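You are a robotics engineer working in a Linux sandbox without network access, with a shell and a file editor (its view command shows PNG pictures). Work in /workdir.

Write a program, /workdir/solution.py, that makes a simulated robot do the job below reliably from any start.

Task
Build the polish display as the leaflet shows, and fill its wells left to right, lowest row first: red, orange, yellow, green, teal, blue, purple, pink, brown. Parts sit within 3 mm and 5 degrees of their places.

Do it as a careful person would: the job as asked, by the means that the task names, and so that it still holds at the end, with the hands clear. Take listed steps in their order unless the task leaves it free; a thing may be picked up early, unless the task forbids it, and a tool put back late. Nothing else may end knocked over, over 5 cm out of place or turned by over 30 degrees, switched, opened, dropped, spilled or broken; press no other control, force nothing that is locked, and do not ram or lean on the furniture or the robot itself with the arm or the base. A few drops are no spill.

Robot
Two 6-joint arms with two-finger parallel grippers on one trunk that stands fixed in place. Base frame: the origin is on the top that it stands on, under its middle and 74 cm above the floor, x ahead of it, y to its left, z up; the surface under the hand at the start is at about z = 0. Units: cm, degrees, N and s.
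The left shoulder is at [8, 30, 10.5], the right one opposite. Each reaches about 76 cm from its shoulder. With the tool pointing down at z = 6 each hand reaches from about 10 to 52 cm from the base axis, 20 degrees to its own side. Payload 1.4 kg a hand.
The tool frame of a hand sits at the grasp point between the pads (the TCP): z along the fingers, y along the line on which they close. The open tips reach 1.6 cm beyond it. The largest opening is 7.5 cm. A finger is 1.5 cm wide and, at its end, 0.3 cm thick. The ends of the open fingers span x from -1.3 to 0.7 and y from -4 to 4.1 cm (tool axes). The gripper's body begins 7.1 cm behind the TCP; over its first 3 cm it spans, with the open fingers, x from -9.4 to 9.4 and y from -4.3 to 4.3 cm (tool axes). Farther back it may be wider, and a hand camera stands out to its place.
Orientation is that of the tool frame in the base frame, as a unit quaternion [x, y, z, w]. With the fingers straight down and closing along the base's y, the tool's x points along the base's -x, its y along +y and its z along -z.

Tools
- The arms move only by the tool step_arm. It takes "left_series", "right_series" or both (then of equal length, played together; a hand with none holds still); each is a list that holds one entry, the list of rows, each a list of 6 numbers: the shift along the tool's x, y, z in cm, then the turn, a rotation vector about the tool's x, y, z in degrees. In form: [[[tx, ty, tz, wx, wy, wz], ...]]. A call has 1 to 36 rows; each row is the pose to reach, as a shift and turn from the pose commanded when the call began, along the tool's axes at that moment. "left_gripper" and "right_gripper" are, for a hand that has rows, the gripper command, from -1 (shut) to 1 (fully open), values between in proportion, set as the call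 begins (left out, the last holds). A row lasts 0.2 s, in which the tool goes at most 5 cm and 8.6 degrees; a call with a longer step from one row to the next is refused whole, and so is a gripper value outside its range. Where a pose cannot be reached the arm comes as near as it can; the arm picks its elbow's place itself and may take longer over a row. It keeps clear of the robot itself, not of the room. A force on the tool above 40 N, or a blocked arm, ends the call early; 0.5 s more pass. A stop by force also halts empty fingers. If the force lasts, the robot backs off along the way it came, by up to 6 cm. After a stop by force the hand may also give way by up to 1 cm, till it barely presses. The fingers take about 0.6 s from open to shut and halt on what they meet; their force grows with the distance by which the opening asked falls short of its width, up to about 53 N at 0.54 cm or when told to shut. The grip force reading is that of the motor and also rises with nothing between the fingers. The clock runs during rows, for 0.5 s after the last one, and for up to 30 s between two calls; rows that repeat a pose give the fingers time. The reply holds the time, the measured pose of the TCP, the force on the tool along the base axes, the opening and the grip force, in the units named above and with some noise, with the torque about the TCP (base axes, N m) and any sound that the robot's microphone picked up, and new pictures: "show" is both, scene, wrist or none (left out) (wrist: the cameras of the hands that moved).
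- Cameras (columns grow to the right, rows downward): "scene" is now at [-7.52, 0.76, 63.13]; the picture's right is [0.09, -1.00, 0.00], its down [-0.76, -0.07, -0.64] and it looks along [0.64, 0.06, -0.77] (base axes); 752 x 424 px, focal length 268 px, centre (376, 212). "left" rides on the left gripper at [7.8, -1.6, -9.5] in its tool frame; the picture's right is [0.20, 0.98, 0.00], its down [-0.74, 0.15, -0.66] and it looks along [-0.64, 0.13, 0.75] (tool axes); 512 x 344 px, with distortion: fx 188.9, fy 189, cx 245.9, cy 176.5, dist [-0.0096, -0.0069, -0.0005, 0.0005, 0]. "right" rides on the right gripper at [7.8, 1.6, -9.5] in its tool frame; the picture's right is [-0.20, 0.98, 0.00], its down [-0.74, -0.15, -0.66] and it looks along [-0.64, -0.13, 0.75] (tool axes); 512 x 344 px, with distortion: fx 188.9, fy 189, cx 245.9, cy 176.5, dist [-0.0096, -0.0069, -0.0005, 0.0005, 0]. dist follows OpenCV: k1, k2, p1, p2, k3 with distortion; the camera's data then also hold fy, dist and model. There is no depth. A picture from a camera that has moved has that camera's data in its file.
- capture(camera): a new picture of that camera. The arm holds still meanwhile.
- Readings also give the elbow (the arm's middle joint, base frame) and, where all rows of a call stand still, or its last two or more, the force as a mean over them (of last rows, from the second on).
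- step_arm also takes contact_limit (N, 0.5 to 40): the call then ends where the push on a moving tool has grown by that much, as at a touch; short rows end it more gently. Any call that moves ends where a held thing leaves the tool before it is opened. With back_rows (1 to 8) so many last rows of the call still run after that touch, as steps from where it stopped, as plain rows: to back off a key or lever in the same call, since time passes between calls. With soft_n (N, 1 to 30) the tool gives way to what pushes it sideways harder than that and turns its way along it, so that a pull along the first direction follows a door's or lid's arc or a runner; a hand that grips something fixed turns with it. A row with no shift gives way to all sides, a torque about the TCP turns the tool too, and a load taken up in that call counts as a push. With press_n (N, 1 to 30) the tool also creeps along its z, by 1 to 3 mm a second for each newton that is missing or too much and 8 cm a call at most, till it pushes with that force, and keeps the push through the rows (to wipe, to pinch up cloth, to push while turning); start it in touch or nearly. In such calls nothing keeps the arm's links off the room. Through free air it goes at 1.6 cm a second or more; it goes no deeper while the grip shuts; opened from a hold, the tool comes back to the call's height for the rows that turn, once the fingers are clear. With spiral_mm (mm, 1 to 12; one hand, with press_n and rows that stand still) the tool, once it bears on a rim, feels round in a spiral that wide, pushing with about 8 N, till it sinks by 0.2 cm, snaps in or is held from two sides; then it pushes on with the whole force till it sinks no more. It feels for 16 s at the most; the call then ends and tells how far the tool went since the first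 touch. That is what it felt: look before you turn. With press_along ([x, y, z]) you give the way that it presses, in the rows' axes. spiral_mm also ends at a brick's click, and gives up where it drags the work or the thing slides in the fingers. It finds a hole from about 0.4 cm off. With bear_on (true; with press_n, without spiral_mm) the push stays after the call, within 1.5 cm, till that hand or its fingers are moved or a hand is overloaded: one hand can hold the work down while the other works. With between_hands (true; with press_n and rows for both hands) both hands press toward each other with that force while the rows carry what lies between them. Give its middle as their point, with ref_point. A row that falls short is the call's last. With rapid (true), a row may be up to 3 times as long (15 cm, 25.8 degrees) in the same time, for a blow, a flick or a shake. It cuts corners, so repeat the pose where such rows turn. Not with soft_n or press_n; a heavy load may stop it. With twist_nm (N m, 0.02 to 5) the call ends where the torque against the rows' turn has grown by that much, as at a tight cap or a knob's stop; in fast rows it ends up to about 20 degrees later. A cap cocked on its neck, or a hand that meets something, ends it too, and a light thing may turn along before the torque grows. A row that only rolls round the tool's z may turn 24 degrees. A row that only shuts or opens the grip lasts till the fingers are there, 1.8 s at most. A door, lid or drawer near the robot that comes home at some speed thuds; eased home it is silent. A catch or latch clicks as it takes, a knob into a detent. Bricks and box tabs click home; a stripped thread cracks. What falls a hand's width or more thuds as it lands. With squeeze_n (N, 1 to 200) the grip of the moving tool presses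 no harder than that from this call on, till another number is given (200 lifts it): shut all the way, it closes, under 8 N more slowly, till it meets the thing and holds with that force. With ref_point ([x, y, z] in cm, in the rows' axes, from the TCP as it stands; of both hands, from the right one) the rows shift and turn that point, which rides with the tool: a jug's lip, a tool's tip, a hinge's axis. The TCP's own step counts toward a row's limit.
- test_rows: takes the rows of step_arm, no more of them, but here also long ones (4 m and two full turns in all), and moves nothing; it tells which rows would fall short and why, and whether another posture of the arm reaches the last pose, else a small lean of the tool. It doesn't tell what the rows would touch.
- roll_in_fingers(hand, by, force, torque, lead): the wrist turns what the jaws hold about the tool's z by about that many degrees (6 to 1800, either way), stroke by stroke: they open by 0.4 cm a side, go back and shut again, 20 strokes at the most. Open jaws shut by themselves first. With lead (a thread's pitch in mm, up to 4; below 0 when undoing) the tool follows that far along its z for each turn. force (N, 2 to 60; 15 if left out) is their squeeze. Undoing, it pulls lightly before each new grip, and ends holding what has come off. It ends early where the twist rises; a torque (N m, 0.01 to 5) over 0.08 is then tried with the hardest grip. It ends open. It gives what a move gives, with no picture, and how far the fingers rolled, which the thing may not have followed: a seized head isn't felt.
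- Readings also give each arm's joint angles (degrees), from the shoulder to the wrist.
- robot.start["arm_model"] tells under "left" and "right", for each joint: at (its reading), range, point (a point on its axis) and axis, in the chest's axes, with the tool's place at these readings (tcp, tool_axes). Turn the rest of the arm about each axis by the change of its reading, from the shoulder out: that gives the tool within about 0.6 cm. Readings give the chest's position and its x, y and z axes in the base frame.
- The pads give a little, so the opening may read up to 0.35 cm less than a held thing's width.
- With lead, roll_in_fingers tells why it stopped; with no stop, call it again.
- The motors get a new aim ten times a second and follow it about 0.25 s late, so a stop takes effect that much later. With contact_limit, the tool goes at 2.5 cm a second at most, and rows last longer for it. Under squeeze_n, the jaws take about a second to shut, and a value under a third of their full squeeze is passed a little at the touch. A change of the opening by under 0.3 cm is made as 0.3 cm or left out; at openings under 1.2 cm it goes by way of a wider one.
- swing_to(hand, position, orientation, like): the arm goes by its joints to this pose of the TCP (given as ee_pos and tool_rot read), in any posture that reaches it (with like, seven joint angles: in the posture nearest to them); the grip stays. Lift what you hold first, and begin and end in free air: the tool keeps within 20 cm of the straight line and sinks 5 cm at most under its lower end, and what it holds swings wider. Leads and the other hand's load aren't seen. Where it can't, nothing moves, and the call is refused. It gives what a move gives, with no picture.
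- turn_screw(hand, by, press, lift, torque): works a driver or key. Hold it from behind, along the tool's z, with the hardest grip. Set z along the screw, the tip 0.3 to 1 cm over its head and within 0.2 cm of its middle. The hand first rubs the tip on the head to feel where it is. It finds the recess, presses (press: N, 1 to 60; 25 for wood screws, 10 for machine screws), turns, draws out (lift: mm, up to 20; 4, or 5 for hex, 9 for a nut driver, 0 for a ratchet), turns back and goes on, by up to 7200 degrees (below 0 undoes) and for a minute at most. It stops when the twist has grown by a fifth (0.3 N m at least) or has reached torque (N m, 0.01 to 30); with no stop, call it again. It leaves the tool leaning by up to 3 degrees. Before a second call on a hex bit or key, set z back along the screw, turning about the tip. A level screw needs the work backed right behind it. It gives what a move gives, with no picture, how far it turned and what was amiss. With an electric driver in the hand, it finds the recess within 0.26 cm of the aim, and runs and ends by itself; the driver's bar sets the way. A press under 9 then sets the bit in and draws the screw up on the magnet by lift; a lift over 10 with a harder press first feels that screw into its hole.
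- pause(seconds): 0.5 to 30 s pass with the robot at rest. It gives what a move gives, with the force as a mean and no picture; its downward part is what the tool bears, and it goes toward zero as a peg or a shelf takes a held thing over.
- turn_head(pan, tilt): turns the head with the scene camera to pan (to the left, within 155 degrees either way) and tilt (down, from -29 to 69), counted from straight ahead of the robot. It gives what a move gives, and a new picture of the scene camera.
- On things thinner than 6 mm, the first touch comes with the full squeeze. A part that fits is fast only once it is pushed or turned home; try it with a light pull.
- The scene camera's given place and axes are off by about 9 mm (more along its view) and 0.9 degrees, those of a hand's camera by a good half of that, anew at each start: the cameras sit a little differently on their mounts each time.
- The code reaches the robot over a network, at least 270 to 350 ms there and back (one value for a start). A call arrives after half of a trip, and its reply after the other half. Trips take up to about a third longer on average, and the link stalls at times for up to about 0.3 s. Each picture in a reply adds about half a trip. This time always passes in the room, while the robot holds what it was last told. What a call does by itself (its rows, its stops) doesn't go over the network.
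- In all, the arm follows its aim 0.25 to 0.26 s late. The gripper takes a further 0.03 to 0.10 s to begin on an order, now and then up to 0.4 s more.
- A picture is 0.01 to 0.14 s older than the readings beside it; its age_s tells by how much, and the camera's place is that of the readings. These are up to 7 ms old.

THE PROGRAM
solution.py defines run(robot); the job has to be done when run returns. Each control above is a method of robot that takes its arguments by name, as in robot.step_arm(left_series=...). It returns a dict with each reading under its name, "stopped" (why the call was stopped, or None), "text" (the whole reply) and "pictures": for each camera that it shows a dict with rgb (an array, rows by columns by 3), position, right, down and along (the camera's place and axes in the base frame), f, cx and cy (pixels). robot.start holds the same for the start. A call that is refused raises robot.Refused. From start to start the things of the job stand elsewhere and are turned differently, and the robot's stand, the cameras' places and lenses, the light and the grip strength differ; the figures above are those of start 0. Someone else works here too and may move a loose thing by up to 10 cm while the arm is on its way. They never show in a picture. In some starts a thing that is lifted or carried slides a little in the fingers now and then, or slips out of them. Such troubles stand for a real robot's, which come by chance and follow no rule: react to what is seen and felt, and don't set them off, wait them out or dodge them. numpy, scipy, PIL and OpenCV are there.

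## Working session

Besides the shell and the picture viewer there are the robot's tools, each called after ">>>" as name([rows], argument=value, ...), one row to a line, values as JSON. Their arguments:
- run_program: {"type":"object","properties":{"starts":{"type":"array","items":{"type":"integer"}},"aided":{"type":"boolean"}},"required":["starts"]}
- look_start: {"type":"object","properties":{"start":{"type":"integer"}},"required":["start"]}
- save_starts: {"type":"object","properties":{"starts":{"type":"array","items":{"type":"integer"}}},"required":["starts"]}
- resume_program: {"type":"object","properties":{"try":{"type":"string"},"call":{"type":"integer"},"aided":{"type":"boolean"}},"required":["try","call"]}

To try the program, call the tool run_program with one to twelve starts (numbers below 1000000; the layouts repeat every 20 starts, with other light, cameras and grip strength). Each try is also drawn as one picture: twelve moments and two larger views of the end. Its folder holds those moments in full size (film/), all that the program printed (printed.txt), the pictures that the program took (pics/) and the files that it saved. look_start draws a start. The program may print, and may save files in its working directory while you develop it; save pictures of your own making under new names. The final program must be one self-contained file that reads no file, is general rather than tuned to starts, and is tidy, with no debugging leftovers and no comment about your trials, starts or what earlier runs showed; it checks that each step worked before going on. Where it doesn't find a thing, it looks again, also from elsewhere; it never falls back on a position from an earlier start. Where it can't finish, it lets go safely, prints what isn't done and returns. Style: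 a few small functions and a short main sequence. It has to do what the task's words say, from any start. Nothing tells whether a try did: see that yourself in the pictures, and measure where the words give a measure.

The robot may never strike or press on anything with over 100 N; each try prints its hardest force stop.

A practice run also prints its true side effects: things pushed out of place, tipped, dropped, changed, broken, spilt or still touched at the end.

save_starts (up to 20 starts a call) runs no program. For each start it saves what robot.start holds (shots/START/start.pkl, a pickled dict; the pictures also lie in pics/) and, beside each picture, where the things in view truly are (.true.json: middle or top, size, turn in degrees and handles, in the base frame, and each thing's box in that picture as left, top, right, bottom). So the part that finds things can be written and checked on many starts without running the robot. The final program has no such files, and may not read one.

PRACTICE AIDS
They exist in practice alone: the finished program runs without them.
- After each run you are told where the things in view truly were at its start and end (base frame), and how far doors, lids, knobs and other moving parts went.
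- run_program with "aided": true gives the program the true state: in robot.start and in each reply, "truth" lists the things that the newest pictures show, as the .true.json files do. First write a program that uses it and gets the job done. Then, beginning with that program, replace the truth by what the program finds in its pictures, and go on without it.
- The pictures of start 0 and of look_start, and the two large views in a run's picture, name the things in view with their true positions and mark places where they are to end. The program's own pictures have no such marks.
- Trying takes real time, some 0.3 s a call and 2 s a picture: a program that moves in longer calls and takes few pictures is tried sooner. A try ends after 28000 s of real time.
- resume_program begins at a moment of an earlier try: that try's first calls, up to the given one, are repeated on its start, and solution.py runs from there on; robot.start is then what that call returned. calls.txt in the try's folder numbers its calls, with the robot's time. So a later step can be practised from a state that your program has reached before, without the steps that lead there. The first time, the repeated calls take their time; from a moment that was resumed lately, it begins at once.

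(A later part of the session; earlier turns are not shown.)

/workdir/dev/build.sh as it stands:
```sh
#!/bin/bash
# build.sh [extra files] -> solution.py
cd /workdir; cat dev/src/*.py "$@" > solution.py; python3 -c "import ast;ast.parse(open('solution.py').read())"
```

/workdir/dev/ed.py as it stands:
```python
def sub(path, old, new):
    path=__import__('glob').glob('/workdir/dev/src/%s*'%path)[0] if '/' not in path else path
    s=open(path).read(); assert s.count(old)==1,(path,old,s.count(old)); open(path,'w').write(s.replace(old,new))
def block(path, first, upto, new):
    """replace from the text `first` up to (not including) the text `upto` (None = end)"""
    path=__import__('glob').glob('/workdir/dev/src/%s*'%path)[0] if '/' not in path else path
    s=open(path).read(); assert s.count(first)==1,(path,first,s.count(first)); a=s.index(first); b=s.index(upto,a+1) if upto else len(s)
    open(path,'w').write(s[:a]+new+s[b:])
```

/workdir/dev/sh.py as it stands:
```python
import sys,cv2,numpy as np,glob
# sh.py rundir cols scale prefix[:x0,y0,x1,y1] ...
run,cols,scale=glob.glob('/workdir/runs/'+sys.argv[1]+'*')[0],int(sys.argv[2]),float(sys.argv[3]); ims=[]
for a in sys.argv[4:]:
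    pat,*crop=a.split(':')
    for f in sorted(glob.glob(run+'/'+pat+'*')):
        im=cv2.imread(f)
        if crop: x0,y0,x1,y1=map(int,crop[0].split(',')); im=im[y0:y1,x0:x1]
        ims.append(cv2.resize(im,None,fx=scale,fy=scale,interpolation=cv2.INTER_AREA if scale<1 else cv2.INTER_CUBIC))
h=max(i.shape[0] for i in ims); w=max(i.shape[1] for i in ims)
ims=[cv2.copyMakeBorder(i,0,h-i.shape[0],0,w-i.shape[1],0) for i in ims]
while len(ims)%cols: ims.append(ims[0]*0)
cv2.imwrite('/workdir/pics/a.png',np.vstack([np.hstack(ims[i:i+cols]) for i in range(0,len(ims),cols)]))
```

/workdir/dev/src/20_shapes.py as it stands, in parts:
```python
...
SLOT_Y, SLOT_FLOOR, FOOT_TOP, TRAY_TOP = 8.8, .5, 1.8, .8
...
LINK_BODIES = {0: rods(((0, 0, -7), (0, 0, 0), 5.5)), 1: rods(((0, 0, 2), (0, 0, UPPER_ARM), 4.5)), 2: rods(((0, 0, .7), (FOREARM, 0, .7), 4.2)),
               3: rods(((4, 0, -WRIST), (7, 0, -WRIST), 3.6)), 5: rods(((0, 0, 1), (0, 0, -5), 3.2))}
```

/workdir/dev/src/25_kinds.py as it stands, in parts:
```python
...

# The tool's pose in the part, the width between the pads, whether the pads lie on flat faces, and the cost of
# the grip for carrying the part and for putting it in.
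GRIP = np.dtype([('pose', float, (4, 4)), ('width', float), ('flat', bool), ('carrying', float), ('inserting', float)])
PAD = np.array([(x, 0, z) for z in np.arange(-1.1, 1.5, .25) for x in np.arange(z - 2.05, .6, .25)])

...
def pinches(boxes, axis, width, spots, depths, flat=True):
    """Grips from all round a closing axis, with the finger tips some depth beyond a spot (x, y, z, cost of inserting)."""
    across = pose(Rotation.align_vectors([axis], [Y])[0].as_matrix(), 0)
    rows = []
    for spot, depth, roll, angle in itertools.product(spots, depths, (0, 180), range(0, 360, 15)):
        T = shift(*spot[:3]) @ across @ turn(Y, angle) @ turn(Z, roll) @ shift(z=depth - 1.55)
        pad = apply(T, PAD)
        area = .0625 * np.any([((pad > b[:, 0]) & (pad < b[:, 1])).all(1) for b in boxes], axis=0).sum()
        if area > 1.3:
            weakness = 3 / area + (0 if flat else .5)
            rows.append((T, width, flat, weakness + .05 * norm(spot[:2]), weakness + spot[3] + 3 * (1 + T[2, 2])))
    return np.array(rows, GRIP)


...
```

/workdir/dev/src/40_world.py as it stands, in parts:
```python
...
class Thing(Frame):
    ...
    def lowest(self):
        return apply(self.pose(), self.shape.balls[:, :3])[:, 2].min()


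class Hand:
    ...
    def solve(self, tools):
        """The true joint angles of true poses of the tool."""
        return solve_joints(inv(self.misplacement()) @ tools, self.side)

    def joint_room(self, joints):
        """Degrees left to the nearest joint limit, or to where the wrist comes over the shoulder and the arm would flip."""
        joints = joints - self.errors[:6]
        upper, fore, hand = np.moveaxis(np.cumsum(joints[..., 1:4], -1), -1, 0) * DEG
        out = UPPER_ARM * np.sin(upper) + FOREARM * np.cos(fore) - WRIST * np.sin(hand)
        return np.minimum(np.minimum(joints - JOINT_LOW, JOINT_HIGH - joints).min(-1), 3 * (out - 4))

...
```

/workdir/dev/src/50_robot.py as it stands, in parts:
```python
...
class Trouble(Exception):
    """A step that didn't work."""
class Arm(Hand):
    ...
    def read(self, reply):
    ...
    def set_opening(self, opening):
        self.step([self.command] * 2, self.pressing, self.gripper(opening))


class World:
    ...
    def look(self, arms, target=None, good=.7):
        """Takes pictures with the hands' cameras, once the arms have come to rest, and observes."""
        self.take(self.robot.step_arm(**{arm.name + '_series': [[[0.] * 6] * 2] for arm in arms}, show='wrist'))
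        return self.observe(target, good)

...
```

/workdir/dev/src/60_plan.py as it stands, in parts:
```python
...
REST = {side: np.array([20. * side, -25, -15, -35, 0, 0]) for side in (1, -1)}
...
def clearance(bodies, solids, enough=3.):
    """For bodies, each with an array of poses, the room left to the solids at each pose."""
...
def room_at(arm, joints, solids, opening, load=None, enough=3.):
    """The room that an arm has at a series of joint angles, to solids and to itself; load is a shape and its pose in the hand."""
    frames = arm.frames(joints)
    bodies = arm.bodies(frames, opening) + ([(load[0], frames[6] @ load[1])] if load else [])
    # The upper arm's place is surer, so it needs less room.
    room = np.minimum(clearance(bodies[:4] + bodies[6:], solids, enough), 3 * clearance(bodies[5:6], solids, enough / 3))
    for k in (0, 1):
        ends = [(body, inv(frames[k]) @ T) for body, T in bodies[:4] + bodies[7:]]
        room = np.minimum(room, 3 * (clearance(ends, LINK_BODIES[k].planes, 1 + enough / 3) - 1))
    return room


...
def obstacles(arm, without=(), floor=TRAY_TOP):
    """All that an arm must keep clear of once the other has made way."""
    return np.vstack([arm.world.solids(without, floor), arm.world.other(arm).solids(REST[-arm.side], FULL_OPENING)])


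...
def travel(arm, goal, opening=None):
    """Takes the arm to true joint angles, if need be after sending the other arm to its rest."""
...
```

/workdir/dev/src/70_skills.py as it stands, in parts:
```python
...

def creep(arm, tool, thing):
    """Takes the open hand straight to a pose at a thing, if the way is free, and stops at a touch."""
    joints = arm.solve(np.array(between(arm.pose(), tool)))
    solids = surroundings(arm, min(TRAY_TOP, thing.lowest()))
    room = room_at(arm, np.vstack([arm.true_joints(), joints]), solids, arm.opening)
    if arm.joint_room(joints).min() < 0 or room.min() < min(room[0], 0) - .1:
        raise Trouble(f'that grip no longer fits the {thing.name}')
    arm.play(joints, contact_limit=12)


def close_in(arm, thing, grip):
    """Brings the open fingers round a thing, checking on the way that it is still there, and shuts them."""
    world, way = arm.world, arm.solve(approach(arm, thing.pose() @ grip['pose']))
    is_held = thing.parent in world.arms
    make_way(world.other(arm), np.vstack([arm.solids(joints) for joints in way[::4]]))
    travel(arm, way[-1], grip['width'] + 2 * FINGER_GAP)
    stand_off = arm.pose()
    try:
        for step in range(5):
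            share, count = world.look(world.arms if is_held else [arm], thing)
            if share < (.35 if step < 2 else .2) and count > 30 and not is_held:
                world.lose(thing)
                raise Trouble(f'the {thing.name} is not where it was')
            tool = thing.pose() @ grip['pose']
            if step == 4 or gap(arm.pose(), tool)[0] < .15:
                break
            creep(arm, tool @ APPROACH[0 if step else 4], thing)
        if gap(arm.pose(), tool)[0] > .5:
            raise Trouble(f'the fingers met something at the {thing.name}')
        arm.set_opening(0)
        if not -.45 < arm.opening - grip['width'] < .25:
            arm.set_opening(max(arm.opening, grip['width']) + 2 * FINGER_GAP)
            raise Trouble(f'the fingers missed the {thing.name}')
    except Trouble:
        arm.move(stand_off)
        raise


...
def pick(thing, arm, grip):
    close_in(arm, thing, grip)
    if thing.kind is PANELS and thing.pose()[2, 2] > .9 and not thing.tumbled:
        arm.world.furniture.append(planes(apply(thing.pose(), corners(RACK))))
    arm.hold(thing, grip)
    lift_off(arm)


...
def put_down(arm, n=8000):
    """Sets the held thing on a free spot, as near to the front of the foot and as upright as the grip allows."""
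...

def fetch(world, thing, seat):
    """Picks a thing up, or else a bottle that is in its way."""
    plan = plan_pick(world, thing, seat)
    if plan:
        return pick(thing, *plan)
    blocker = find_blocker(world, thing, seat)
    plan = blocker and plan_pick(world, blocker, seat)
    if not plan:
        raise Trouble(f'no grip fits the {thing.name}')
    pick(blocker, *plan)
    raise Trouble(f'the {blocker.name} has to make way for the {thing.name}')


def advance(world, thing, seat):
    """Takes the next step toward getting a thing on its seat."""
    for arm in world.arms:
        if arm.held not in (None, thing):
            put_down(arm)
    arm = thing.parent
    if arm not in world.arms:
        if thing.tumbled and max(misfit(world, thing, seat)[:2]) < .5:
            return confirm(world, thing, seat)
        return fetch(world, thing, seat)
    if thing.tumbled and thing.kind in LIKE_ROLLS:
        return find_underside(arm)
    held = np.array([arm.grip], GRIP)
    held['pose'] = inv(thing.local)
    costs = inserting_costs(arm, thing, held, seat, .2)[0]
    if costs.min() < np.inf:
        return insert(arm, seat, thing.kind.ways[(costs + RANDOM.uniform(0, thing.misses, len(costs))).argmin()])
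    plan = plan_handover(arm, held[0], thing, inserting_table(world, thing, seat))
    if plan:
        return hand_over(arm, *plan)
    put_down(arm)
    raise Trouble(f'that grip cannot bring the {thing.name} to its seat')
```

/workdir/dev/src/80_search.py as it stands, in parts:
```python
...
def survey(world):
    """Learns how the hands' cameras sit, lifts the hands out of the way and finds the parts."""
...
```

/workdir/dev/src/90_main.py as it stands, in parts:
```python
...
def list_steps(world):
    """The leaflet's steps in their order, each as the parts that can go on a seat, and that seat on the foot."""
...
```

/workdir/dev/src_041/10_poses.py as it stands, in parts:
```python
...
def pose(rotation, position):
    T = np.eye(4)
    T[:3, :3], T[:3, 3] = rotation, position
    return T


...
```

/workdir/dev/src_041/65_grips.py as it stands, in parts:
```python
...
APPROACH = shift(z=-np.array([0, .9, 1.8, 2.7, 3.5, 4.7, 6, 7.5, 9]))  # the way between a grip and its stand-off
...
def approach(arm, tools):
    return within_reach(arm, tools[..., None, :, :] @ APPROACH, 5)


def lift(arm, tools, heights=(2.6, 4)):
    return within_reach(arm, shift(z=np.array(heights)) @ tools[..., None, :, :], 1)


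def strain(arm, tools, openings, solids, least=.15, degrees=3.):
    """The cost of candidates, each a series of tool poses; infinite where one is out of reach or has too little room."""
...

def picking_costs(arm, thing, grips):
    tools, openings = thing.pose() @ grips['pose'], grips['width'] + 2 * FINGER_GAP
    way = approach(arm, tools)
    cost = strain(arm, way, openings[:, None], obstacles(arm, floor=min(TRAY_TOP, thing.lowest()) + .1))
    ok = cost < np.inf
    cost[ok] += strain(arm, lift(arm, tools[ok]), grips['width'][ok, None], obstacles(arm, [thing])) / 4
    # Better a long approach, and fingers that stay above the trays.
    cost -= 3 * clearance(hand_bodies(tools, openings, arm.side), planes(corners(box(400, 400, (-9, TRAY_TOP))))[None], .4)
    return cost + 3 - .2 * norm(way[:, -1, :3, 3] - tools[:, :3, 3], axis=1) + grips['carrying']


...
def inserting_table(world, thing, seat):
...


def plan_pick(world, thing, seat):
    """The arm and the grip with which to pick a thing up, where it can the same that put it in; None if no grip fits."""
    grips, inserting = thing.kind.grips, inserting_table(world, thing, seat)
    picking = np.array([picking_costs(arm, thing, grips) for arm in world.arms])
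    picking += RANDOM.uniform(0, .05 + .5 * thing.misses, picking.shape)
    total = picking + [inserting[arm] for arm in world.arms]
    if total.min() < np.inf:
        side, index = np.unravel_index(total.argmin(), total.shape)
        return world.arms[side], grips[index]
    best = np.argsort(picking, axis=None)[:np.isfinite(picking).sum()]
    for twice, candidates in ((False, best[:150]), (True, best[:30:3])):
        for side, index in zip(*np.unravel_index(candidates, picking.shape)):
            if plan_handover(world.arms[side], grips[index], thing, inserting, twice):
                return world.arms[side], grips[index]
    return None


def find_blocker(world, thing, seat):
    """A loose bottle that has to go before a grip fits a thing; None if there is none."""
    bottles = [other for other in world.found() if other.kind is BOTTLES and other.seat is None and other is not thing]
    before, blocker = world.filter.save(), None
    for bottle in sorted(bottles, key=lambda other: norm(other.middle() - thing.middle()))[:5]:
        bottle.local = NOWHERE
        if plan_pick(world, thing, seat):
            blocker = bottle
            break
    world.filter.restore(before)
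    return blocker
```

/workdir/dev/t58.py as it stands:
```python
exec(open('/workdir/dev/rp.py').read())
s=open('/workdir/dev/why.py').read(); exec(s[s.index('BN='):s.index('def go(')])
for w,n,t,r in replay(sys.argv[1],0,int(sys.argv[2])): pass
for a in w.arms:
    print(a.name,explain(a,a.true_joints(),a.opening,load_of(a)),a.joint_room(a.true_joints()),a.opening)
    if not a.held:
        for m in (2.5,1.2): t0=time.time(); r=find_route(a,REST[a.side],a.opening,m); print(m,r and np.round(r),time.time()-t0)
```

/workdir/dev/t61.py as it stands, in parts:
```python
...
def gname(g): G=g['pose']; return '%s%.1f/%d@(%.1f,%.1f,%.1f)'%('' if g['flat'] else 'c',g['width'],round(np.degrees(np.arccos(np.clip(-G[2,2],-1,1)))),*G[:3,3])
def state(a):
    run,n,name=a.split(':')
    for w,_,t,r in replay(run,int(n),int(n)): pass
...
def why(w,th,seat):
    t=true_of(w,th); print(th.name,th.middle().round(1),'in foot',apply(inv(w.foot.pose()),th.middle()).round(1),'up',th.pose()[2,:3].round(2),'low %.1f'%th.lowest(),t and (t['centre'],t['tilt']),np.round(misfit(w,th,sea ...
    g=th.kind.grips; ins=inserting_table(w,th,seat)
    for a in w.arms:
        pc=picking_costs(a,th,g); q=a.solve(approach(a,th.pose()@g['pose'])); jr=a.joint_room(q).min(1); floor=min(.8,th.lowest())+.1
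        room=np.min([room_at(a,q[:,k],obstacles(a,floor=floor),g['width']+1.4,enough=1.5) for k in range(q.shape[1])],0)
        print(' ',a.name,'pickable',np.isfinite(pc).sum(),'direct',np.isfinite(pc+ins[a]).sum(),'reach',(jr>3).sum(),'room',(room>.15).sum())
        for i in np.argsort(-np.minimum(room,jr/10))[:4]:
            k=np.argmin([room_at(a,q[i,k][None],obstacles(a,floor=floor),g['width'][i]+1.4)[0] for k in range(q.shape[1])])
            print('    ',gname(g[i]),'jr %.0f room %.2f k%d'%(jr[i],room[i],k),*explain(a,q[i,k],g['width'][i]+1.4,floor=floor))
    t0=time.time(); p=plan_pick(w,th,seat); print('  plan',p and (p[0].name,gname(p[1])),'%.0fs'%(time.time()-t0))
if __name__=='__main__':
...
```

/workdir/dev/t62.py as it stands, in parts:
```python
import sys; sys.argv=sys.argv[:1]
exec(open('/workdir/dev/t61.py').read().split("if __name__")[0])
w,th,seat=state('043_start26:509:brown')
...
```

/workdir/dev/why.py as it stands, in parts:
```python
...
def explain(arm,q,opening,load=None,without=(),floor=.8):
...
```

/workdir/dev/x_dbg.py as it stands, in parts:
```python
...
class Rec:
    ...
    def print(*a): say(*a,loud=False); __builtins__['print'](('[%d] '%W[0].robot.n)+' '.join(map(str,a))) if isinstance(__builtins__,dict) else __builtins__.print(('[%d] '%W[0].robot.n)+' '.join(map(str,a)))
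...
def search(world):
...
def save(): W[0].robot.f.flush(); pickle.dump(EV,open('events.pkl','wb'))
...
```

```bash
cd /workdir && cp -r dev/src dev/src_046; cat dev/ed.py; grep -n "FINGER_GAP" dev/src/*.py | cut -c1-170; grep -c "not where it was" runs/0{25,26,39,40,41}*/printed.txt; grep -h "Trying again" runs/0{39,40,41}*/printed.txt | sed 's/\[[0-9]*\] //' | sort | uniq -c
```

```text
def sub(path, old, new):
    path=__import__('glob').glob('/workdir/dev/src/%s*'%path)[0] if '/' not in path else path
    s=open(path).read(); assert s.count(old)==1,(path,old,s.count(old)); open(path,'w').write(s.replace(old,new))
def block(path, first, upto, new):
    """replace from the text `first` up to (not including) the text `upto` (None = end)"""
    path=__import__('glob').glob('/workdir/dev/src/%s*'%path)[0] if '/' not in path else path
    s=open(path).read(); assert s.count(first)==1,(path,first,s.count(first)); a=s.index(first); b=s.index(upto,a+1) if upto else len(s)
    open(path,'w').write(s[:a]+new+s[b:])
dev/src/65_grips.py:4:FINGER_GAP, RELEASE_GAP = .7, .35
dev/src/65_grips.py:37:    tools, openings = thing.pose() @ grips['pose'], grips['width'] + 2 * FINGER_GAP
dev/src/65_grips.py:73:        bodies = hand_bodies(held['pose'] @ shift(z=-retreat), held['width'] + (2 * FINGER_GAP if back == 0 else 0), giver.side)
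dev/src/65_grips.py:75:        bodies = hand_bodies(grips['pose'] @ shift(z=-back), grips['width'] + (2 * FINGER_GAP if retreat == 0 else 0), taker.side)
dev/src/65_grips.py:90:    takes, widths = places[where, None] @ grips['pose'][which, None] @ APPROACH, grips['width'][which, None] + 2 * FINGER_GAP
dev/src/65_grips.py:91:    free = strain(giver, tools[where, None] @ APPROACH[::4], held['width'] + 2 * FINGER_GAP, world.solids([thing]), 1.4)
dev/src/70_skills.py:18:    travel(arm, way[-1], grip['width'] + 2 * FINGER_GAP)
dev/src/70_skills.py:34:            arm.set_opening(max(arm.opening, grip['width']) + 2 * FINGER_GAP)
dev/src/70_skills.py:76:    cost = strain(arm, np.concatenate([approach(arm, tools), lift(arm, tools)], 1), arm.opening + 2 * FINGER_GAP, obstacles(arm, floor=0), 0)
dev/src/70_skills.py:86:    let_go(arm, FINGER_GAP)
dev/src/70_skills.py:137:    let_go(giver, FINGER_GAP)
runs/025_start0/printed.txt:1
runs/025_start1/printed.txt:1
runs/025_start2/printed.txt:0
runs/025_start3/printed.txt:0
runs/026_start4/printed.txt:1
runs/026_start5/printed.txt:0
runs/026_start6/printed.txt:0
runs/026_start7/printed.txt:0
runs/026_start8/printed.txt:1
runs/026_start9/printed.txt:0
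runs/039_start13/printed.txt:0
runs/039_start14/printed.txt:0
runs/039_start16/printed.txt:0
runs/039_start18/printed.txt:0
runs/040_start20/printed.txt:2
runs/040_start21/printed.txt:0
runs/040_start23/printed.txt:0
runs/040_start25/printed.txt:0
runs/041_start26/printed.txt:0
runs/041_start30/printed.txt:0
runs/041_start31/printed.txt:0
runs/041_start32/printed.txt:0
      7 Trying again: no free way for the right arm.
      1 Trying again: that grip cannot bring the purple bottle to its seat.
      1 Trying again: that grip cannot bring the yellow bottle to its seat.
      1 Trying again: that grip no longer fits the green bottle.
      1 Trying again: that grip no longer fits the teal bottle.
      1 Trying again: that grip no longer fits the yellow bottle.
      1 Trying again: the fingers met something at the shelf.
      6 Trying again: the header did not go in.
      1 Trying again: the header slipped out of the fingers.
      1 Trying again: the left arm was stopped on its way.
      1 Trying again: the pink bottle is not where it was.
      1 Trying again: the purple bottle is not where it was.
      1 Trying again: the rail slipped out of the fingers.
      2 Trying again: the red bottle did not go in.
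      1 Trying again: the right arm was stopped on its way.
      1 Trying again: the shelf slipped out of the fingers.
```

```bash
cd /workdir && python3 - <<'E'
exec(open('dev/ed.py').read())
sub('60',"room = np.minimum(room, 3 * (clearance(ends, LINK_BODIES[k].planes, 1 + enough / 3) - 1))","room = np.minimum(room, clearance(ends, LINK_BODIES[k].planes, enough) + .7)")
sub('25',"""# The tool's pose in the part, the width between the pads, whether the pads lie on flat faces, and the cost of
# the grip for carrying the part and for putting it in.
GRIP = np.dtype([('pose', float, (4, 4)), ('width', float), ('flat', bool), ('carrying', float), ('inserting', float)])
""","""# The tool's pose in the part, the width between the pads, the gap beside each pad on the way there, whether the pads
# lie on flat faces, and the cost of the grip for carrying the part and for putting it in.
GRIP = np.dtype([('pose', float, (4, 4)), ('width', float), ('gap', float), ('flat', bool), ('carrying', float), ('inserting', float)])
FINGER_GAP, TIGHT_GAP, RELEASE_GAP = .7, .4, .35
""")
sub('25',"rows.append((T, width, flat,","rows.append((T, width, FINGER_GAP, flat,")
sub('65',"FINGER_GAP, RELEASE_GAP = .7, .35\n","")
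sub('65',"""def picking_costs(arm, thing, grips):
    tools, openings = thing.pose() @ grips['pose'], grips['width'] + 2 * FINGER_GAP
    way = approach(arm, tools)
    cost = strain(arm, way, openings[:, None], obstacles(arm, floor=min(TRAY_TOP, thing.lowest()) + .1))
    ok = cost < np.inf
    cost[ok] += strain(arm, lift(arm, tools[ok]), grips['width'][ok, None], obstacles(arm, [thing])) / 4
""","""def picking_costs(arm, thing, grips, gap):
    tools, openings = thing.pose() @ grips['pose'], grips['width'] + 2 * gap
    way = approach(arm, tools)
    cost = strain(arm, way, openings[:, None], obstacles(arm, floor=min(TRAY_TOP, thing.lowest()) + .1), gap - .55)
    ok = cost < np.inf
    cost[ok] += strain(arm, lift(arm, tools[ok]), grips['width'][ok, None], obstacles(arm, [thing]), gap - .55) / 4
""")
sub('65',"""def plan_pick(world, thing, seat):""","""def plan_pick(world, thing, seat, gap=FINGER_GAP):""")
sub('65',"""    grips, inserting = thing.kind.grips, inserting_table(world, thing, seat)
    picking = np.array([picking_costs(arm, thing, grips) for arm in world.arms])
""","""    grips, inserting = thing.kind.grips.copy(), inserting_table(world, thing, seat)
    picking = np.array([picking_costs(arm, thing, grips, gap) for arm in world.arms])
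    grips['gap'] = gap
""")
sub('65',"def find_blocker(world, thing, seat):","def find_blocker(world, thing, seat, gap):")
sub('65',"        if plan_pick(world, thing, seat):","        if plan_pick(world, thing, seat, gap):")
block('70',"def fetch(","def advance(",'''def fetch(world, thing, seat):
    """Picks a thing up, or else a bottle that is in its way."""
    for gap in (FINGER_GAP, TIGHT_GAP):
        plan = plan_pick(world, thing, seat, gap)
        if plan:
            return pick(thing, *plan)
        blocker = find_blocker(world, thing, seat, gap)
        plan = blocker and plan_pick(world, blocker, seat, gap)
        if plan:
            pick(blocker, *plan)
            raise Trouble(f'the {blocker.name} has to make way for the {thing.name}')
    raise Trouble(f'no grip fits the {thing.name}')


''')
sub('70',"def creep(arm, tool, thing):","def creep(arm, tool, thing, least):")
sub('70',"room.min() < min(room[0], 0) - .1:","room.min() < min(room[0] - .1, least):")
sub('70',"travel(arm, way[-1], grip['width'] + 2 * FINGER_GAP)","travel(arm, way[-1], grip['width'] + 2 * grip['gap'])")
sub('70',"creep(arm, tool @ APPROACH[0 if step else 4], thing)","creep(arm, tool @ APPROACH[0 if step else 4], thing, grip['gap'] - .8)")
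sub('70',"arm.set_opening(max(arm.opening, grip['width']) + 2 * FINGER_GAP)","arm.set_opening(max(arm.opening, grip['width']) + 2 * grip['gap'])")
sub('/workdir/dev/t61.py',"pc=picking_costs(a,th,g)","pc=picking_costs(a,th,g,.7)")
sub('/workdir/dev/t61.py',"t0=time.time(); p=plan_pick(w,th,seat); print('  plan',p and (p[0].name,gname(p[1])),'%.0fs'%(time.time()-t0))","for gp in (.7,.4): t0=time.time(); p=plan_pick(w,th,seat,gp); print('  plan',gp,p and (p[0].name,gname(p[1])),'%.0fs'%(time.time()-t0))")
E
grep -n "def gap" -A4 dev/src/10_poses.py; cat dev/state.py
```

```text
72:def gap(A, B):
73-    """How far apart two poses are, in cm and in degrees."""
74-    step = to_step(inv(A) @ B)
75-    return norm(step[:3]), norm(step[3:]) / DEG
76-
# ---- dev only: restoring a World from a snapshot (needs src)
import pickle
KINDS=dict(LEAFLETS=LEAFLETS,FEET=FEET,PANELS=PANELS,SHELVES=SHELVES,RAILS=RAILS,HEADERS=HEADERS,BOTTLES=BOTTLES)
def objs(w): return [w,w.ground,w.neck,w.head,w.filter,w.robot]+[x for a in w.arms for x in (a,a.stand,a.mount,a.camera)]+w.things
def enc_(w,x):
    for i,o in enumerate(objs(w)):
        if o is x: return ('@obj',i)
    for n,k in KINDS.items():
        if x is k: return ('@kind',n)
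        if x is k.shape: return ('@shape',n)
    if isinstance(x,Picture): return None
    if isinstance(x,dict): return {a:enc_(w,b) for a,b in x.items() if a not in ('pictures','blocks','lens')}
    if isinstance(x,(list,tuple)): return type(x)(enc_(w,b) for b in x)
    return x.copy() if isinstance(x,(np.ndarray,np.void)) else x
def dec(w,x):
    if isinstance(x,tuple) and len(x)==2 and isinstance(x[0],str) and x[0][:1]=='@':
        return objs(w)[x[1]] if x[0]=='@obj' else KINDS[x[1]] if x[0]=='@kind' else KINDS[x[1]].shape
    if isinstance(x,dict): return {a:dec(w,b) for a,b in x.items() if a!='lens'}
    if isinstance(x,(list,tuple)): return type(x)(dec(w,b) for b in x)
    return x.copy() if isinstance(x,np.ndarray) else x
def get_state(w): return [enc_(w,vars(o)) if o is not w.robot else None for o in objs(w)]
def set_state(w,S):
    D=[dec(w,s) for s in S]
    for o,d in zip(objs(w),D):
        if d is not None: vars(o).update(d)
```

```bash
cd /workdir && sed -i -E 's/\bgap\(/apart(/g' dev/src/*.py dev/fake.py dev/x_dbg.py dev/x_drop.py dev/rp.py dev/lib.py dev/why.py dev/t60.py dev/t58.py dev/x_resume.py && timeout 550 python3 dev/t61.py 043_start26:292:yellow 043_start26:509:brown 043_start30:233:rail 043_start37:213:rail | grep -v "^    "
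```

```text
043_start26:292:yellow
yellow bottle [ 54.5 -18.2   1.2] in foot [ 23.  -28.9   1.3] up [-1.    0.   -0.02] low -0.1 ([54.6, -18.4, 1.3], 91) [34.95 -1.94 95.95]
  left pickable 0 direct 0 reach 198 room 0
  right pickable 0 direct 0 reach 201 room 5
  plan 0.7 None 2s
  plan 0.4 ('right', '6.4/90@(-0.9,-0.5,3.2)') 2s
043_start26:509:brown
brown bottle [ 13.5 -33.6   3.3] in foot [-18.4 -43.2   3.2] up [0.01 0.02 1.  ] low 0.1 None [ 45.75 -11.54  35.49]
  left pickable 0 direct 0 reach 100 room 1
  right pickable 0 direct 0 reach 279 room 5
  plan 0.7 None 1s
  plan 0.4 ('right', 'c1.4/30@(-0.3,0.3,5.5)') 1s
043_start30:233:rail
rail [29.2 21.2  4.1] in foot [-8.7  0.   4.1] up [ 0.23 -0.03  0.97] low 2.7 None [ 0.41  1.15 13.95]
  left pickable 0 direct 0 reach 124 room 0
  right pickable 0 direct 0 reach 96 room 2
  plan 0.7 None 0s
  plan 0.4 ('left', '1.6/0@(-0.0,0.0,2.0)') 0s
043_start37:213:rail
rail [29.7 15.5  4. ] in foot [-8.7 -0.   4. ] up [ 0.06 -0.   -1.  ] low 3.0 None [ 20.61   2.33 179.83]
  left pickable 0 direct 0 reach 112 room 0
  right pickable 0 direct 0 reach 90 room 0
  plan 0.7 None 0s
  plan 0.4 ('right', '1.6/150@(-0.0,7.0,-0.0)') 0s
```

```bash
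cd /workdir && cat > dev/t62.py <<'E'
import sys; sys.argv=sys.argv[:1]
exec(open('/workdir/dev/t61.py').read().split("if __name__")[0])
w,th,seat=state('043_start26:509:brown'); a=w.right; g=th.kind.grips
for gp in (.7,.4):
    pc=picking_costs(a,th,g,gp); print(gp,np.isfinite(pc).sum(),np.sort(pc)[:5])
q=a.solve(approach(a,th.pose()@g['pose'])); jr=a.joint_room(q)
room=np.array([room_at(a,q[:,k],obstacles(a,floor=.2),g['width']+1.4,enough=1.5) for k in range(q.shape[1])]).T
for i in np.argsort(-np.minimum(room.min(1),jr.min(1)/10))[:8]:
    ql=a.solve(lift(a,th.pose()@g['pose'][i]))
    print(gname(g[i]),'jr',jr[i].round(0),'room',room[i].round(2),'lift',a.joint_room(ql).round(0),room_at(a,ql,obstacles(a,[th]),g['width'][i]).round(2),*explain(a,q[i,0],g['width'][i]+1.4,floor=.2))
E
python3 dev/t62.py
```

```text
0.7 0 [inf inf inf inf inf]
0.4 1 [5.29  inf  inf  inf  inf]
c1.4/30@(-0.3,0.3,5.5) jr [15. 13. 11.  9.  7.  7.  7.  7.  7.] room [0.14 0.3  0.3  0.26 0.19 0.19 0.19 0.19 0.19] lift [8. 8.] [0.33 0.33] [-60.  -5.  34.  -1.   8. -17.] [(-0.56, 'f-', 'self0'), (-0.19, 'cam', 'self1'), (0.14, 'f-', 'self1')]
c1.4/30@(-0.1,0.1,5.1) jr [16. 14. 12. 10.  9.  6.  6.  6.  6.] room [-0.09  0.32  0.39  0.3   0.23  0.13  0.13  0.13  0.13] lift [9. 6.] [ 0.06 -0.25] [-60.  -5.  35.  -2.   8. -17.] [(-0.79, 'f-', 'self0'), (-0.38, 'cam', 'self1'), (-0.04, 'f-', 'self1')]
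c1.4/15@(-0.1,0.1,5.6) jr [17. 15. 13. 11.  9.  7.  7.  7.  7.] room [-0.18 -0.07  0.08  0.46  0.41  0.35  0.35  0.35  0.35] lift [10.  7.] [ 0.11 -0.02] [-55. -22.  38.  -2.   5. -24.] [(-0.88, 'palm', 'self1'), (-0.78, 'f-', 'self1'), (-0.24, 'f-', 'self0')]
c1.4/60@(-0.6,0.2,5.3) jr [ 7.  5.  3.  1. -1. -1. -1. -1. -1.] room [-0.39 -0.02  0.33  0.65  0.91  0.91  0.91  0.91  0.91] lift [1. 1.] [-0.53 -0.53] [-48.  29.  23.   8.   6.  -5.] [(-1.09, 'cam', 'self1'), (-0.36, 'palm', 'table'), (0.13, 'j5', 'table')]
c1.4/45@(-0.1,0.1,5.1) jr [14. 11. 10.  8.  6.  6.  6.  6.  6.] room [-0.38 -0.32 -0.41 -0.36 -0.03 -0.03 -0.03 -0.03 -0.03] lift [7. 7.] [-0.22 -0.22] [-63.  11.  31.   1.  10. -13.] [(-1.08, 'f-', 'self0'), (-0.92, 'cam', 'self1'), (0.16, 'f+', 'brown bottle16')]
c1.4/60@(-0.6,0.0,5.3) jr [ 6.  4.  2.  0. -2. -2. -2. -2. -2.] room [-0.46 -0.02  0.33  0.64  0.9   0.9   0.9   0.9   0.9 ] lift [0. 0.] [-0.58 -0.58] [-33.  31.  21.   9.   1.  -2.] [(-1.09, 'cam', 'self1'), (-0.46, 'palm', 'table'), (-0.07, 'j5', 'table')]
c1.4/45@(-0.4,0.4,5.4) jr [12. 10.  8.  7.  5.  5.  5.  5.  5.] room [-0.27 -0.37 -0.46 -0.15  0.17  0.17  0.17  0.17  0.17] lift [6. 6.] [-0.27 -0.27] [-63.  11.  30.   2.  10. -13.] [(-0.97, 'cam', 'self1'), (-0.76, 'f-', 'self0'), (0.17, 'f+', 'self0')]
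c1.4/15@(-0.0,0.0,5.1) jr [18. 16. 14. 12. 10.  8.  8.  8.  8.] room [-0.47  0.06  0.16  0.17  0.23  0.35  0.35  0.35  0.35] lift [11.  8.] [-0.19 -0.18] [-55. -22.  39.  -4.   5. -24.] [(-1.17, 'palm', 'self1'), (-1.04, 'f-', 'self1'), (-0.36, 'f-', 'self0')]
```

```bash
cd /workdir && python3 - <<'E'
exec(open('dev/ed.py').read())
sub('60',"room = np.minimum(room, clearance(ends, LINK_BODIES[k].planes, enough) + .7)","room = np.minimum(room, clearance(ends, LINK_BODIES[k].planes, enough) + 1)")
sub('60',"    # The upper arm's place is surer, so it needs less room.\n","    # The upper arm's place is surer, and its shape and the base's are generous, so they need less room.\n")
E
cat > dev/x9.py <<'E'

def run(robot):
    w=World(robot); steps=list_steps(w); survey(w)
    things,seat=steps[-2]; t=things[0]
    for k in range(6):
        try:
            if w.stale: search(w)
            fetch(w,t,seat); travel(t.parent,REST[t.parent.side]); w.look(w.arms,t); put_down(t.parent); print('done'); break
        except Trouble as e: print(e); t.misses+=1
    save()
E
dev/build.sh dev/x_dbg.py dev/x9.py
```

```text
(no output)
```

>>> run_program(starts=[6,46,66], aided=true)

```text
start 6: the program ran to its end; ended at 188 s after 38 calls; force stops 0; side effects: none; picture: runs/047_start6/film.png
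truly, at the start (base frame, cm): marble display foot middle [31.2, 10.0, 0.9], turned -89.0 degrees; stepped side panel middle [27.3, 48.6, 11.0], turned -84.0 degrees; stepped side panel middle [27.9, 43.2, 11.0], turned -84.0 degrees; white display shelf middle [29.4, 28.1, 1.6], turned 6.0 degrees; square red gel bottle middle [30.5, -24.2, 4.0], turned -89.0 degrees; square orange gel bottle middle [25.4, -30.5, 4.0], turned -89.0 degrees; square yellow gel bottle middle [48.4, -17.7, 1.3], turned 39.0 degrees; white display shelf middle [29.0, -9.2, 1.6], turned -169.0 degrees; square green gel bottle middle [46.7, -33.5, 3.2], turned 37.0 degrees; square teal gel bottle middle [17.9, -16.8, 4.0], turned 8.0 degrees; square blue gel bottle middle [38.8, -30.1, 4.0], turned 58.0 degrees; white display shelf middle [30.4, -17.2, 1.6], turned 1.0 degrees; square purple gel bottle middle [30.6, -30.4, 4.0], turned -89.0 degrees; square pink gel bottle middle [25.3, -24.3, 4.0], turned -89.0 degrees; gold front rail middle [38.9, 34.5, 1.7], turned 0.0 degrees; pink header sign middle [28.4, 38.3, 2.6], turned 6.0 degrees
truly, at the end (base frame, cm): marble display foot middle [31.2, 10.0, 0.9], turned -89.0 degrees; stepped side panel middle [27.3, 48.6, 11.0], turned -84.0 degrees; stepped side panel middle [27.9, 43.2, 11.0], turned -84.0 degrees; white display shelf middle [29.4, 28.1, 1.6], turned 6.0 degrees; square red gel bottle middle [30.5, -24.2, 4.0], turned -89.0 degrees; square orange gel bottle middle [25.4, -30.5, 4.0], turned -89.0 degrees; square yellow gel bottle middle [48.4, -17.7, 1.3], turned 39.0 degrees; white display shelf middle [29.0, -9.2, 1.6], turned -169.0 degrees; square teal gel bottle middle [17.9, -16.8, 4.0], turned 8.0 degrees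; square blue gel bottle middle [38.8, -30.1, 4.0], turned 58.0 degrees; white display shelf middle [30.4, -17.2, 1.6], turned 1.0 degrees; square purple gel bottle middle [30.6, -30.4, 4.0], turned -89.0 degrees; square pink gel bottle middle [25.3, -24.3, 4.0], turned -89.0 degrees; square brown gel bottle middle [13.7, 8.7, 3.2], turned -59.0 degrees; gold front rail middle [38.9, 34.5, 1.7], turned 0.0 degrees; pink header sign middle [28.4, 38.3, 2.6], turned 6.0 degrees
[38] done

start 46: the program ran to its end; ended at 237 s after 47 calls; force stops 0; side effects: none; picture: runs/047_start46/film.png
truly, at the start (base frame, cm): marble display foot middle [31.2, 10.0, 0.9], turned -89.0 degrees; stepped side panel middle [27.3, 48.6, 11.0], turned -84.0 degrees; stepped side panel middle [27.9, 43.2, 11.0], turned -84.0 degrees; white display shelf middle [29.4, 28.1, 1.6], turned 6.0 degrees; square red gel bottle middle [30.5, -24.2, 4.0], turned -89.0 degrees; square orange gel bottle middle [25.4, -30.5, 4.0], turned -89.0 degrees; square yellow gel bottle middle [48.4, -17.7, 1.3], turned 39.0 degrees; white display shelf middle [29.0, -9.2, 1.6], turned -169.0 degrees; square green gel bottle middle [46.7, -33.5, 3.2], turned 37.0 degrees; square teal gel bottle middle [17.9, -16.8, 4.0], turned 8.0 degrees; square blue gel bottle middle [38.8, -30.1, 4.0], turned 58.0 degrees; white display shelf middle [30.4, -17.2, 1.6], turned 1.0 degrees; square purple gel bottle middle [30.6, -30.4, 4.0], turned -89.0 degrees; square pink gel bottle middle [25.3, -24.3, 4.0], turned -89.0 degrees; gold front rail middle [38.9, 34.5, 1.7], turned 0.0 degrees; pink header sign middle [28.4, 38.3, 2.6], turned 6.0 degrees
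truly, at the end (base frame, cm): marble display foot middle [31.2, 10.0, 0.9], turned -89.0 degrees; stepped side panel middle [27.3, 48.6, 11.0], turned -84.0 degrees; stepped side panel middle [27.9, 43.2, 11.0], turned -84.0 degrees; white display shelf middle [29.4, 28.1, 1.6], turned 6.0 degrees; square red gel bottle middle [30.5, -24.2, 4.0], turned -89.0 degrees; square orange gel bottle middle [25.4, -30.5, 4.0], turned -89.0 degrees; square yellow gel bottle middle [48.4, -17.7, 1.3], turned 39.0 degrees; white display shelf middle [29.0, -9.2, 1.6], turned -169.0 degrees; square teal gel bottle middle [17.9, -16.8, 4.0], turned 8.0 degrees; square blue gel bottle middle [38.8, -30.1, 4.0], turned 58.0 degrees; white display shelf middle [30.4, -17.2, 1.6], turned 1.0 degrees; square purple gel bottle middle [30.6, -30.4, 4.0], turned -89.0 degrees; square pink gel bottle middle [25.3, -24.3, 4.0], turned -89.0 degrees; square brown gel bottle middle [13.8, 9.8, 3.2], turned -77.0 degrees; gold front rail middle [38.9, 34.5, 1.7], turned 0.0 degrees; pink header sign middle [28.4, 38.3, 2.6], turned 6.0 degrees
[47] done

start 66: the program ran to its end; ended at 258 s after 42 calls; force stops 0; side effects: none; picture: runs/047_start66/film.png
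truly, at the start (base frame, cm): marble display foot middle [31.2, 10.0, 0.9], turned -89.0 degrees; stepped side panel middle [27.3, 48.6, 11.0], turned -84.0 degrees; stepped side panel middle [27.9, 43.2, 11.0], turned -84.0 degrees; white display shelf middle [29.4, 28.1, 1.6], turned 6.0 degrees; square red gel bottle middle [30.5, -24.2, 4.0], turned -89.0 degrees; square orange gel bottle middle [25.4, -30.5, 4.0], turned -89.0 degrees; square yellow gel bottle middle [48.4, -17.7, 1.3], turned 39.0 degrees; white display shelf middle [29.0, -9.2, 1.6], turned -169.0 degrees; square green gel bottle middle [46.7, -33.5, 3.2], turned 37.0 degrees; square teal gel bottle middle [17.9, -16.8, 4.0], turned 8.0 degrees; square blue gel bottle middle [38.8, -30.1, 4.0], turned 58.0 degrees; white display shelf middle [30.4, -17.2, 1.6], turned 1.0 degrees; square purple gel bottle middle [30.6, -30.4, 4.0], turned -89.0 degrees; square pink gel bottle middle [25.3, -24.3, 4.0], turned -89.0 degrees; gold front rail middle [38.9, 34.5, 1.7], turned 0.0 degrees; pink header sign middle [28.4, 38.3, 2.6], turned 6.0 degrees
truly, at the end (base frame, cm): marble display foot middle [31.2, 10.0, 0.9], turned -89.0 degrees; stepped side panel middle [27.3, 48.6, 11.0], turned -84.0 degrees; stepped side panel middle [27.9, 43.2, 11.0], turned -84.0 degrees; white display shelf middle [29.4, 28.1, 1.6], turned 6.0 degrees; square red gel bottle middle [30.5, -24.2, 4.0], turned -89.0 degrees; square orange gel bottle middle [25.4, -30.5, 4.0], turned -89.0 degrees; square yellow gel bottle middle [48.4, -17.7, 1.3], turned 39.0 degrees; white display shelf middle [29.0, -9.2, 1.6], turned -169.0 degrees; square green gel bottle middle [46.7, -33.5, 3.2], turned 37.0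 degrees; square teal gel bottle middle [17.9, -16.8, 4.0], turned 8.0 degrees; square blue gel bottle middle [38.8, -30.1, 4.0], turned 58.0 degrees; white display shelf middle [30.4, -17.2, 1.6], turned 1.0 degrees; square purple gel bottle middle [30.6, -30.4, 4.0], turned -89.0 degrees; square pink gel bottle middle [25.3, -24.3, 4.0], turned -89.0 degrees; gold front rail middle [38.9, 34.5, 1.7], turned 0.0 degrees; pink header sign middle [28.4, 38.3, 2.6], turned 6.0 degrees
[42] no grip fits the brown bottle
[42] no grip fits the brown bottle
[42] no grip fits the brown bottle
[42] no grip fits the brown bottle
[42] no grip fits the brown bottle
[42] no grip fits the brown bottle
```

```bash
cd /workdir && for s in 6 46 66; do echo == $s; grep -E "brown|plan_pick|close_in|STOP" runs/047_start$s/log.txt | grep -v "see " | tail -14 | cut -c1-170; done; sed -i 's/043_start26:509:brown/047_start66:42:brown/' dev/t62.py; python3 dev/t62.py
```

```text
== 6
[10]   detect brown bottle hint [ 30.42 -24.45   3.88]  1.9s
[12]   detect brown bottle hint [ 30.98 -24.12   3.46]  1.3s
[14]   detect brown bottle hint [ 30.98 -24.12   3.46]  1.4s
[16]   detect brown bottle hint [ 30.98 -24.12   3.46]  2.0s
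[18]   detect brown bottle hint [ 30.98 -24.12   3.46]  1.6s
[20]   detect brown bottle FOUND T[13.4, -33.6, 3.2] y-124 t0 d[-0.53  0.02  0.01] t0  3.2s
[20]   -> plan_pick right c1.4/30@(0.3,-0.3,5.5) 2s
[20] close_in right brown bottle c1.4/30@(0.3,-0.3,5.5)
[22]    target brown bottle [ 0.68 23.  ] T[13.4, -33.6, 3.2] y-124 t0 d[-0.75 -0.07 -0.11] t0
[24]    target brown bottle [ 0.4 18. ] T[13.4, -33.6, 3.2] y-124 t0 d[-0.75 -0.07 -0.17] t0
[26]    target brown bottle [0. 0.] T[13.4, -33.5, 3.2] y-124 t2 d[-0.74 -0.17 -0.18] t0
[27]   -> close_in w 1.36 err [ 0.15 -0.01 -0.05 -0.15  0.51  0.08] T[13.2, -33.3, 3.2] y-127 t1 d[-0.54 -0.37 -0.18] t0 7s
[31]    target brown bottle [ 0.61 23.  ] T[38.9, -41.6, 39.8] y-124 t105 d[ 0.13 -0.07  0.55] t104
[35]    target brown bottle [ 0.45 26.  ] T[13.5, 8.7, 7.5] y-60 t1 d[-0.39  0.   -0.31] t0
== 46
[19]   detect brown bottle hint [ 30.83 -23.62   3.81]  2.1s
[21]   detect brown bottle hint [ 30.43 -23.72   4.19]  1.3s
[23]   detect brown bottle hint [ 12.27 -33.63   3.53]  1.6s
[25]   detect brown bottle hint [ 13.57 -33.09   3.9 ]  2.4s
[27]   detect brown bottle hint [ 12.96 -33.58   3.91]  1.2s
[29]   detect brown bottle FOUND T[13.4, -33.6, 3.2] y-124 t0 d[-0.23  0.27 -0.05] t0  1.2s
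[29]   -> plan_pick right c1.4/30@(0.3,-0.3,5.5) 2s
[29] close_in right brown bottle c1.4/30@(0.3,-0.3,5.5)
[32]    target brown bottle [ 0.6 22. ] T[13.4, -33.6, 3.2] y-124 t0 d[-0.31  0.14 -0.15] t0
[34]    target brown bottle [ 0.66 23.  ] T[13.4, -33.6, 3.2] y-124 t0 d[-0.32  0.13 -0.23] t0
[36]    target brown bottle [0. 0.] T[13.4, -33.6, 3.2] y-124 t0 d[-0.34  0.11 -0.23] t0
[37]   -> close_in w 1.34 err [ 0.12 -0.05  0.03  0.06  0.45  0.02] T[13.3, -33.1, 3.2] y-126 t0 d[-0.24 -0.39 -0.23] t0 6s
[40]    target brown bottle [ 0.38 21.  ] T[38.7, -42.1, 39.5] y-124 t105 d[0.5  0.22 0.46] t99
[44]    target brown bottle [ 0.57 28.  ] T[13.5, 9.8, 7.2] y-82 t7 d[-0.45 -0.05 -0.21] t0
== 66
[42] no grip fits the brown bottle
[42]   -> plan_pick None 2s
[42]   -> plan_pick None 2s
[42]   -> plan_pick None 2s
[42]   -> plan_pick None 2s
[42]   -> plan_pick None 2s
[42]   -> plan_pick None 2s
[42]   -> plan_pick None 2s
[42]   -> plan_pick None 2s
[42]   -> plan_pick None 2s
[42]   -> plan_pick None 2s
[42]   -> plan_pick None 2s
[42]   -> plan_pick None 2s
[42] no grip fits the brown bottle
0.7 0 [inf inf inf inf inf]
0.4 0 [inf inf inf inf inf]
6.4/90@(-0.0,-1.1,3.2) jr [-62. -62. -62. -62. -62. -62. -62. -62. -62.] room [-55.82 -55.82 -55.82 -55.82 -55.82 -55.82 -55.82 -55.82 -55.82] lift [-62. -62.] [-55.82 -55.82] [ 102.  179.  -90. -180.  -12.  -90.] [(-18.61, 'upper', 'table'), (-18.31, 'fore', 'table'), (0.52, 'j5', 'table')]
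6.4/90@(0.5,-0.9,3.2) jr [-62. -62. -62. -62. -62. -62. -62. -62. -62.] room [-55.82 -55.82 -55.82 -55.82 -55.82 -55.82 -55.82 -55.82 -55.82] lift [-62. -62.] [-55.82 -55.82] [  99.  179.  -90. -180.   21.   90.] [(-18.61, 'upper', 'table'), (-18.31, 'fore', 'table'), (0.52, 'j5', 'table')]
6.4/90@(-0.0,-0.8,3.2) jr [-62. -62. -62. -62. -62. -62. -62. -62. -62.] room [-55.82 -55.82 -55.82 -55.82 -55.82 -55.82 -55.82 -55.82 -55.82] lift [-62. -62.] [-55.82 -55.82] [ 101.  179.  -90. -180.  -11.  -90.] [(-18.61, 'upper', 'table'), (-18.31, 'fore', 'table'), (0.52, 'j5', 'table')]
6.4/90@(0.4,-0.6,3.2) jr [-62. -62. -62. -62. -62. -62. -62. -62. -62.] room [-55.82 -55.82 -55.82 -55.82 -55.82 -55.82 -55.82 -55.82 -55.82] lift [-62. -62.] [-55.82 -55.82] [  99.  179.  -90. -180.   21.   90.] [(-18.61, 'upper', 'table'), (-18.31, 'fore', 'table'), (0.52, 'j5', 'table')]
6.4/90@(0.3,-1.0,3.2) jr [-62. -62. -62. -62. -62. -62. -62. -62. -62.] room [-55.82 -55.82 -55.82 -55.82 -55.82 -55.82 -55.82 -55.82 -55.82] lift [-62. -62.] [-55.82 -55.82] [ 118.  179.  -90. -180.  -13.   90.] [(-18.61, 'upper', 'table'), (-18.31, 'fore', 'table'), (0.52, 'j5', 'table')]
2.6/105@(0.0,-1.5,1.1) jr [-62. -62. -62. -62. -62. -62. -62. -62. -62.] room [-55.82 -55.82 -55.82 -55.82 -55.82 -55.82 -55.82 -55.82 -55.82] lift [-62. -62.] [-55.82 -55.82] [ 120.  179.  -90. -197.  -29.    8.] [(-18.61, 'upper', 'table'), (-18.31, 'fore', 'table'), (-1.35, 'j5', 'table')]
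2.6/105@(0.0,-1.5,2.0) jr [-62. -62. -62. -62. -62. -62. -62. -62. -62.] room [-55.82 -55.82 -55.82 -55.82 -55.82 -55.82 -55.82 -55.82 -55.82] lift [-61. -61.] [-55.82 -55.82] [ 120.  179.  -90. -197.  -29.    8.] [(-18.61, 'upper', 'table'), (-18.31, 'fore', 'table'), (-1.35, 'j5', 'table')]
2.6/75@(0.0,-1.5,1.9) jr [-61. -62. -62. -62. -62. -62. -62. -62. -62.] room [-55.82 -55.82 -55.82 -55.82 -55.82 -55.82 -55.82 -55.82 -55.82] lift [-61. -61.] [-55.82 -55.82] [ 120.  179.  -90. -162.  -29.  172.] [(-18.61, 'upper', 'table'), (-18.31, 'fore', 'table'), (0.14, 'cam', 'table')]
```

```bash
cd /workdir && for s in 66 46 6; do grep -E "detect brown|search" runs/047_start$s/log.txt | cut -c1-100 | tr '\n' ';' | sed 's/  detect brown bottle//g; s/  */ /g'; echo; done; ls runs/047_start66 | tr '\n' ' '; python3 dev/sh.py 047_start66 4 .45 d0
```

```text
[2] search;[5] hint [ 31.04 -23. 3.69] 0.5s;[6] hint [ 31. -24.03 3.49] 0.7s;[8] hint [ 30.95 -24.15 3.55] 0.9s;[10] hint [ 30.98 -24.37 3.36] 2.0s;[14] hint [ 30.82 -24.05 3.65] 1.3s;[17] hint [ 30.82 -24.1 3.63] 1.5s;[19] hint [ 30.88 -23.96 3.61] 2.7s;[21] hint [ 30.95 -24.04 3.49] 1.2s;[23] hint [ 30.67 -24.6 3.55] 1.3s;[26] hint [ 30.89 -24.39 3.31] 1.3s;[28] hint [ 13.38 -33.18 3.1 ] 1.5s;[30] hint [ 13.37 -33.23 3.1 ] 1.3s;[33] hint [ 13.37 -33.23 3.1 ] 1.6s;[35] hint [ 13.27 -33.66 3.16] 1.3s;[38] hint [ 13.26 -33.67 3.1 ] 1.3s;[42] hint [ 13.21 -33.68 2.85] 1.3s;
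[2] search;[5] hint [ 31.27 -23.86 3.63] 0.5s;[6] hint [ 30.68 -24.25 3.66] 1.0s;[9] hint [ 30.75 -24.17 3.56] 0.9s;[11] hint [ 30.7 -24.44 3.59] 2.1s;[14] hint [ 30.72 -24.39 3.58] 1.3s;[16] hint [ 30.75 -24.34 3.5 ] 2.0s;[19] hint [ 30.83 -23.62 3.81] 2.1s;[21] hint [ 30.43 -23.72 4.19] 1.3s;[23] hint [ 12.27 -33.63 3.53] 1.6s;[25] hint [ 13.57 -33.09 3.9 ] 2.4s;[27] hint [ 12.96 -33.58 3.91] 1.2s;[29] FOUND T[13.4, -33.6, 3.2] y-124 t0 d[-0.23 0.27 -0.05] t0 1.2s;
[2] search;[5] hint [ 29.64 -24.69 3.6 ] 0.7s;[6] hint [ 30.37 -24.96 3.79] 0.6s;[8] hint [ 30.63 -24.51 3.74] 0.9s;[10] hint [ 30.42 -24.45 3.88] 1.9s;[12] hint [ 30.98 -24.12 3.46] 1.3s;[14] hint [ 30.98 -24.12 3.46] 1.4s;[16] hint [ 30.98 -24.12 3.46] 2.0s;[18] hint [ 30.98 -24.12 3.46] 1.6s;[20] FOUND T[13.4, -33.6, 3.2] y-124 t0 d[-0.53 0.02 0.01] t0 3.2s;
calls.txt d005_scene.jpg d008_left.jpg d010_right.jpg d014_left.jpg d017_right.jpg d019_left.jpg d021_right.jpg d023_right.jpg d026_left.jpg d028_right.jpg d030_right.jpg d033_left.jpg d035_right.jpg d038_right.jpg d042_left.jpg events.pkl film film.png log.txt pics printed.txt rec.pkl solution.py 
```

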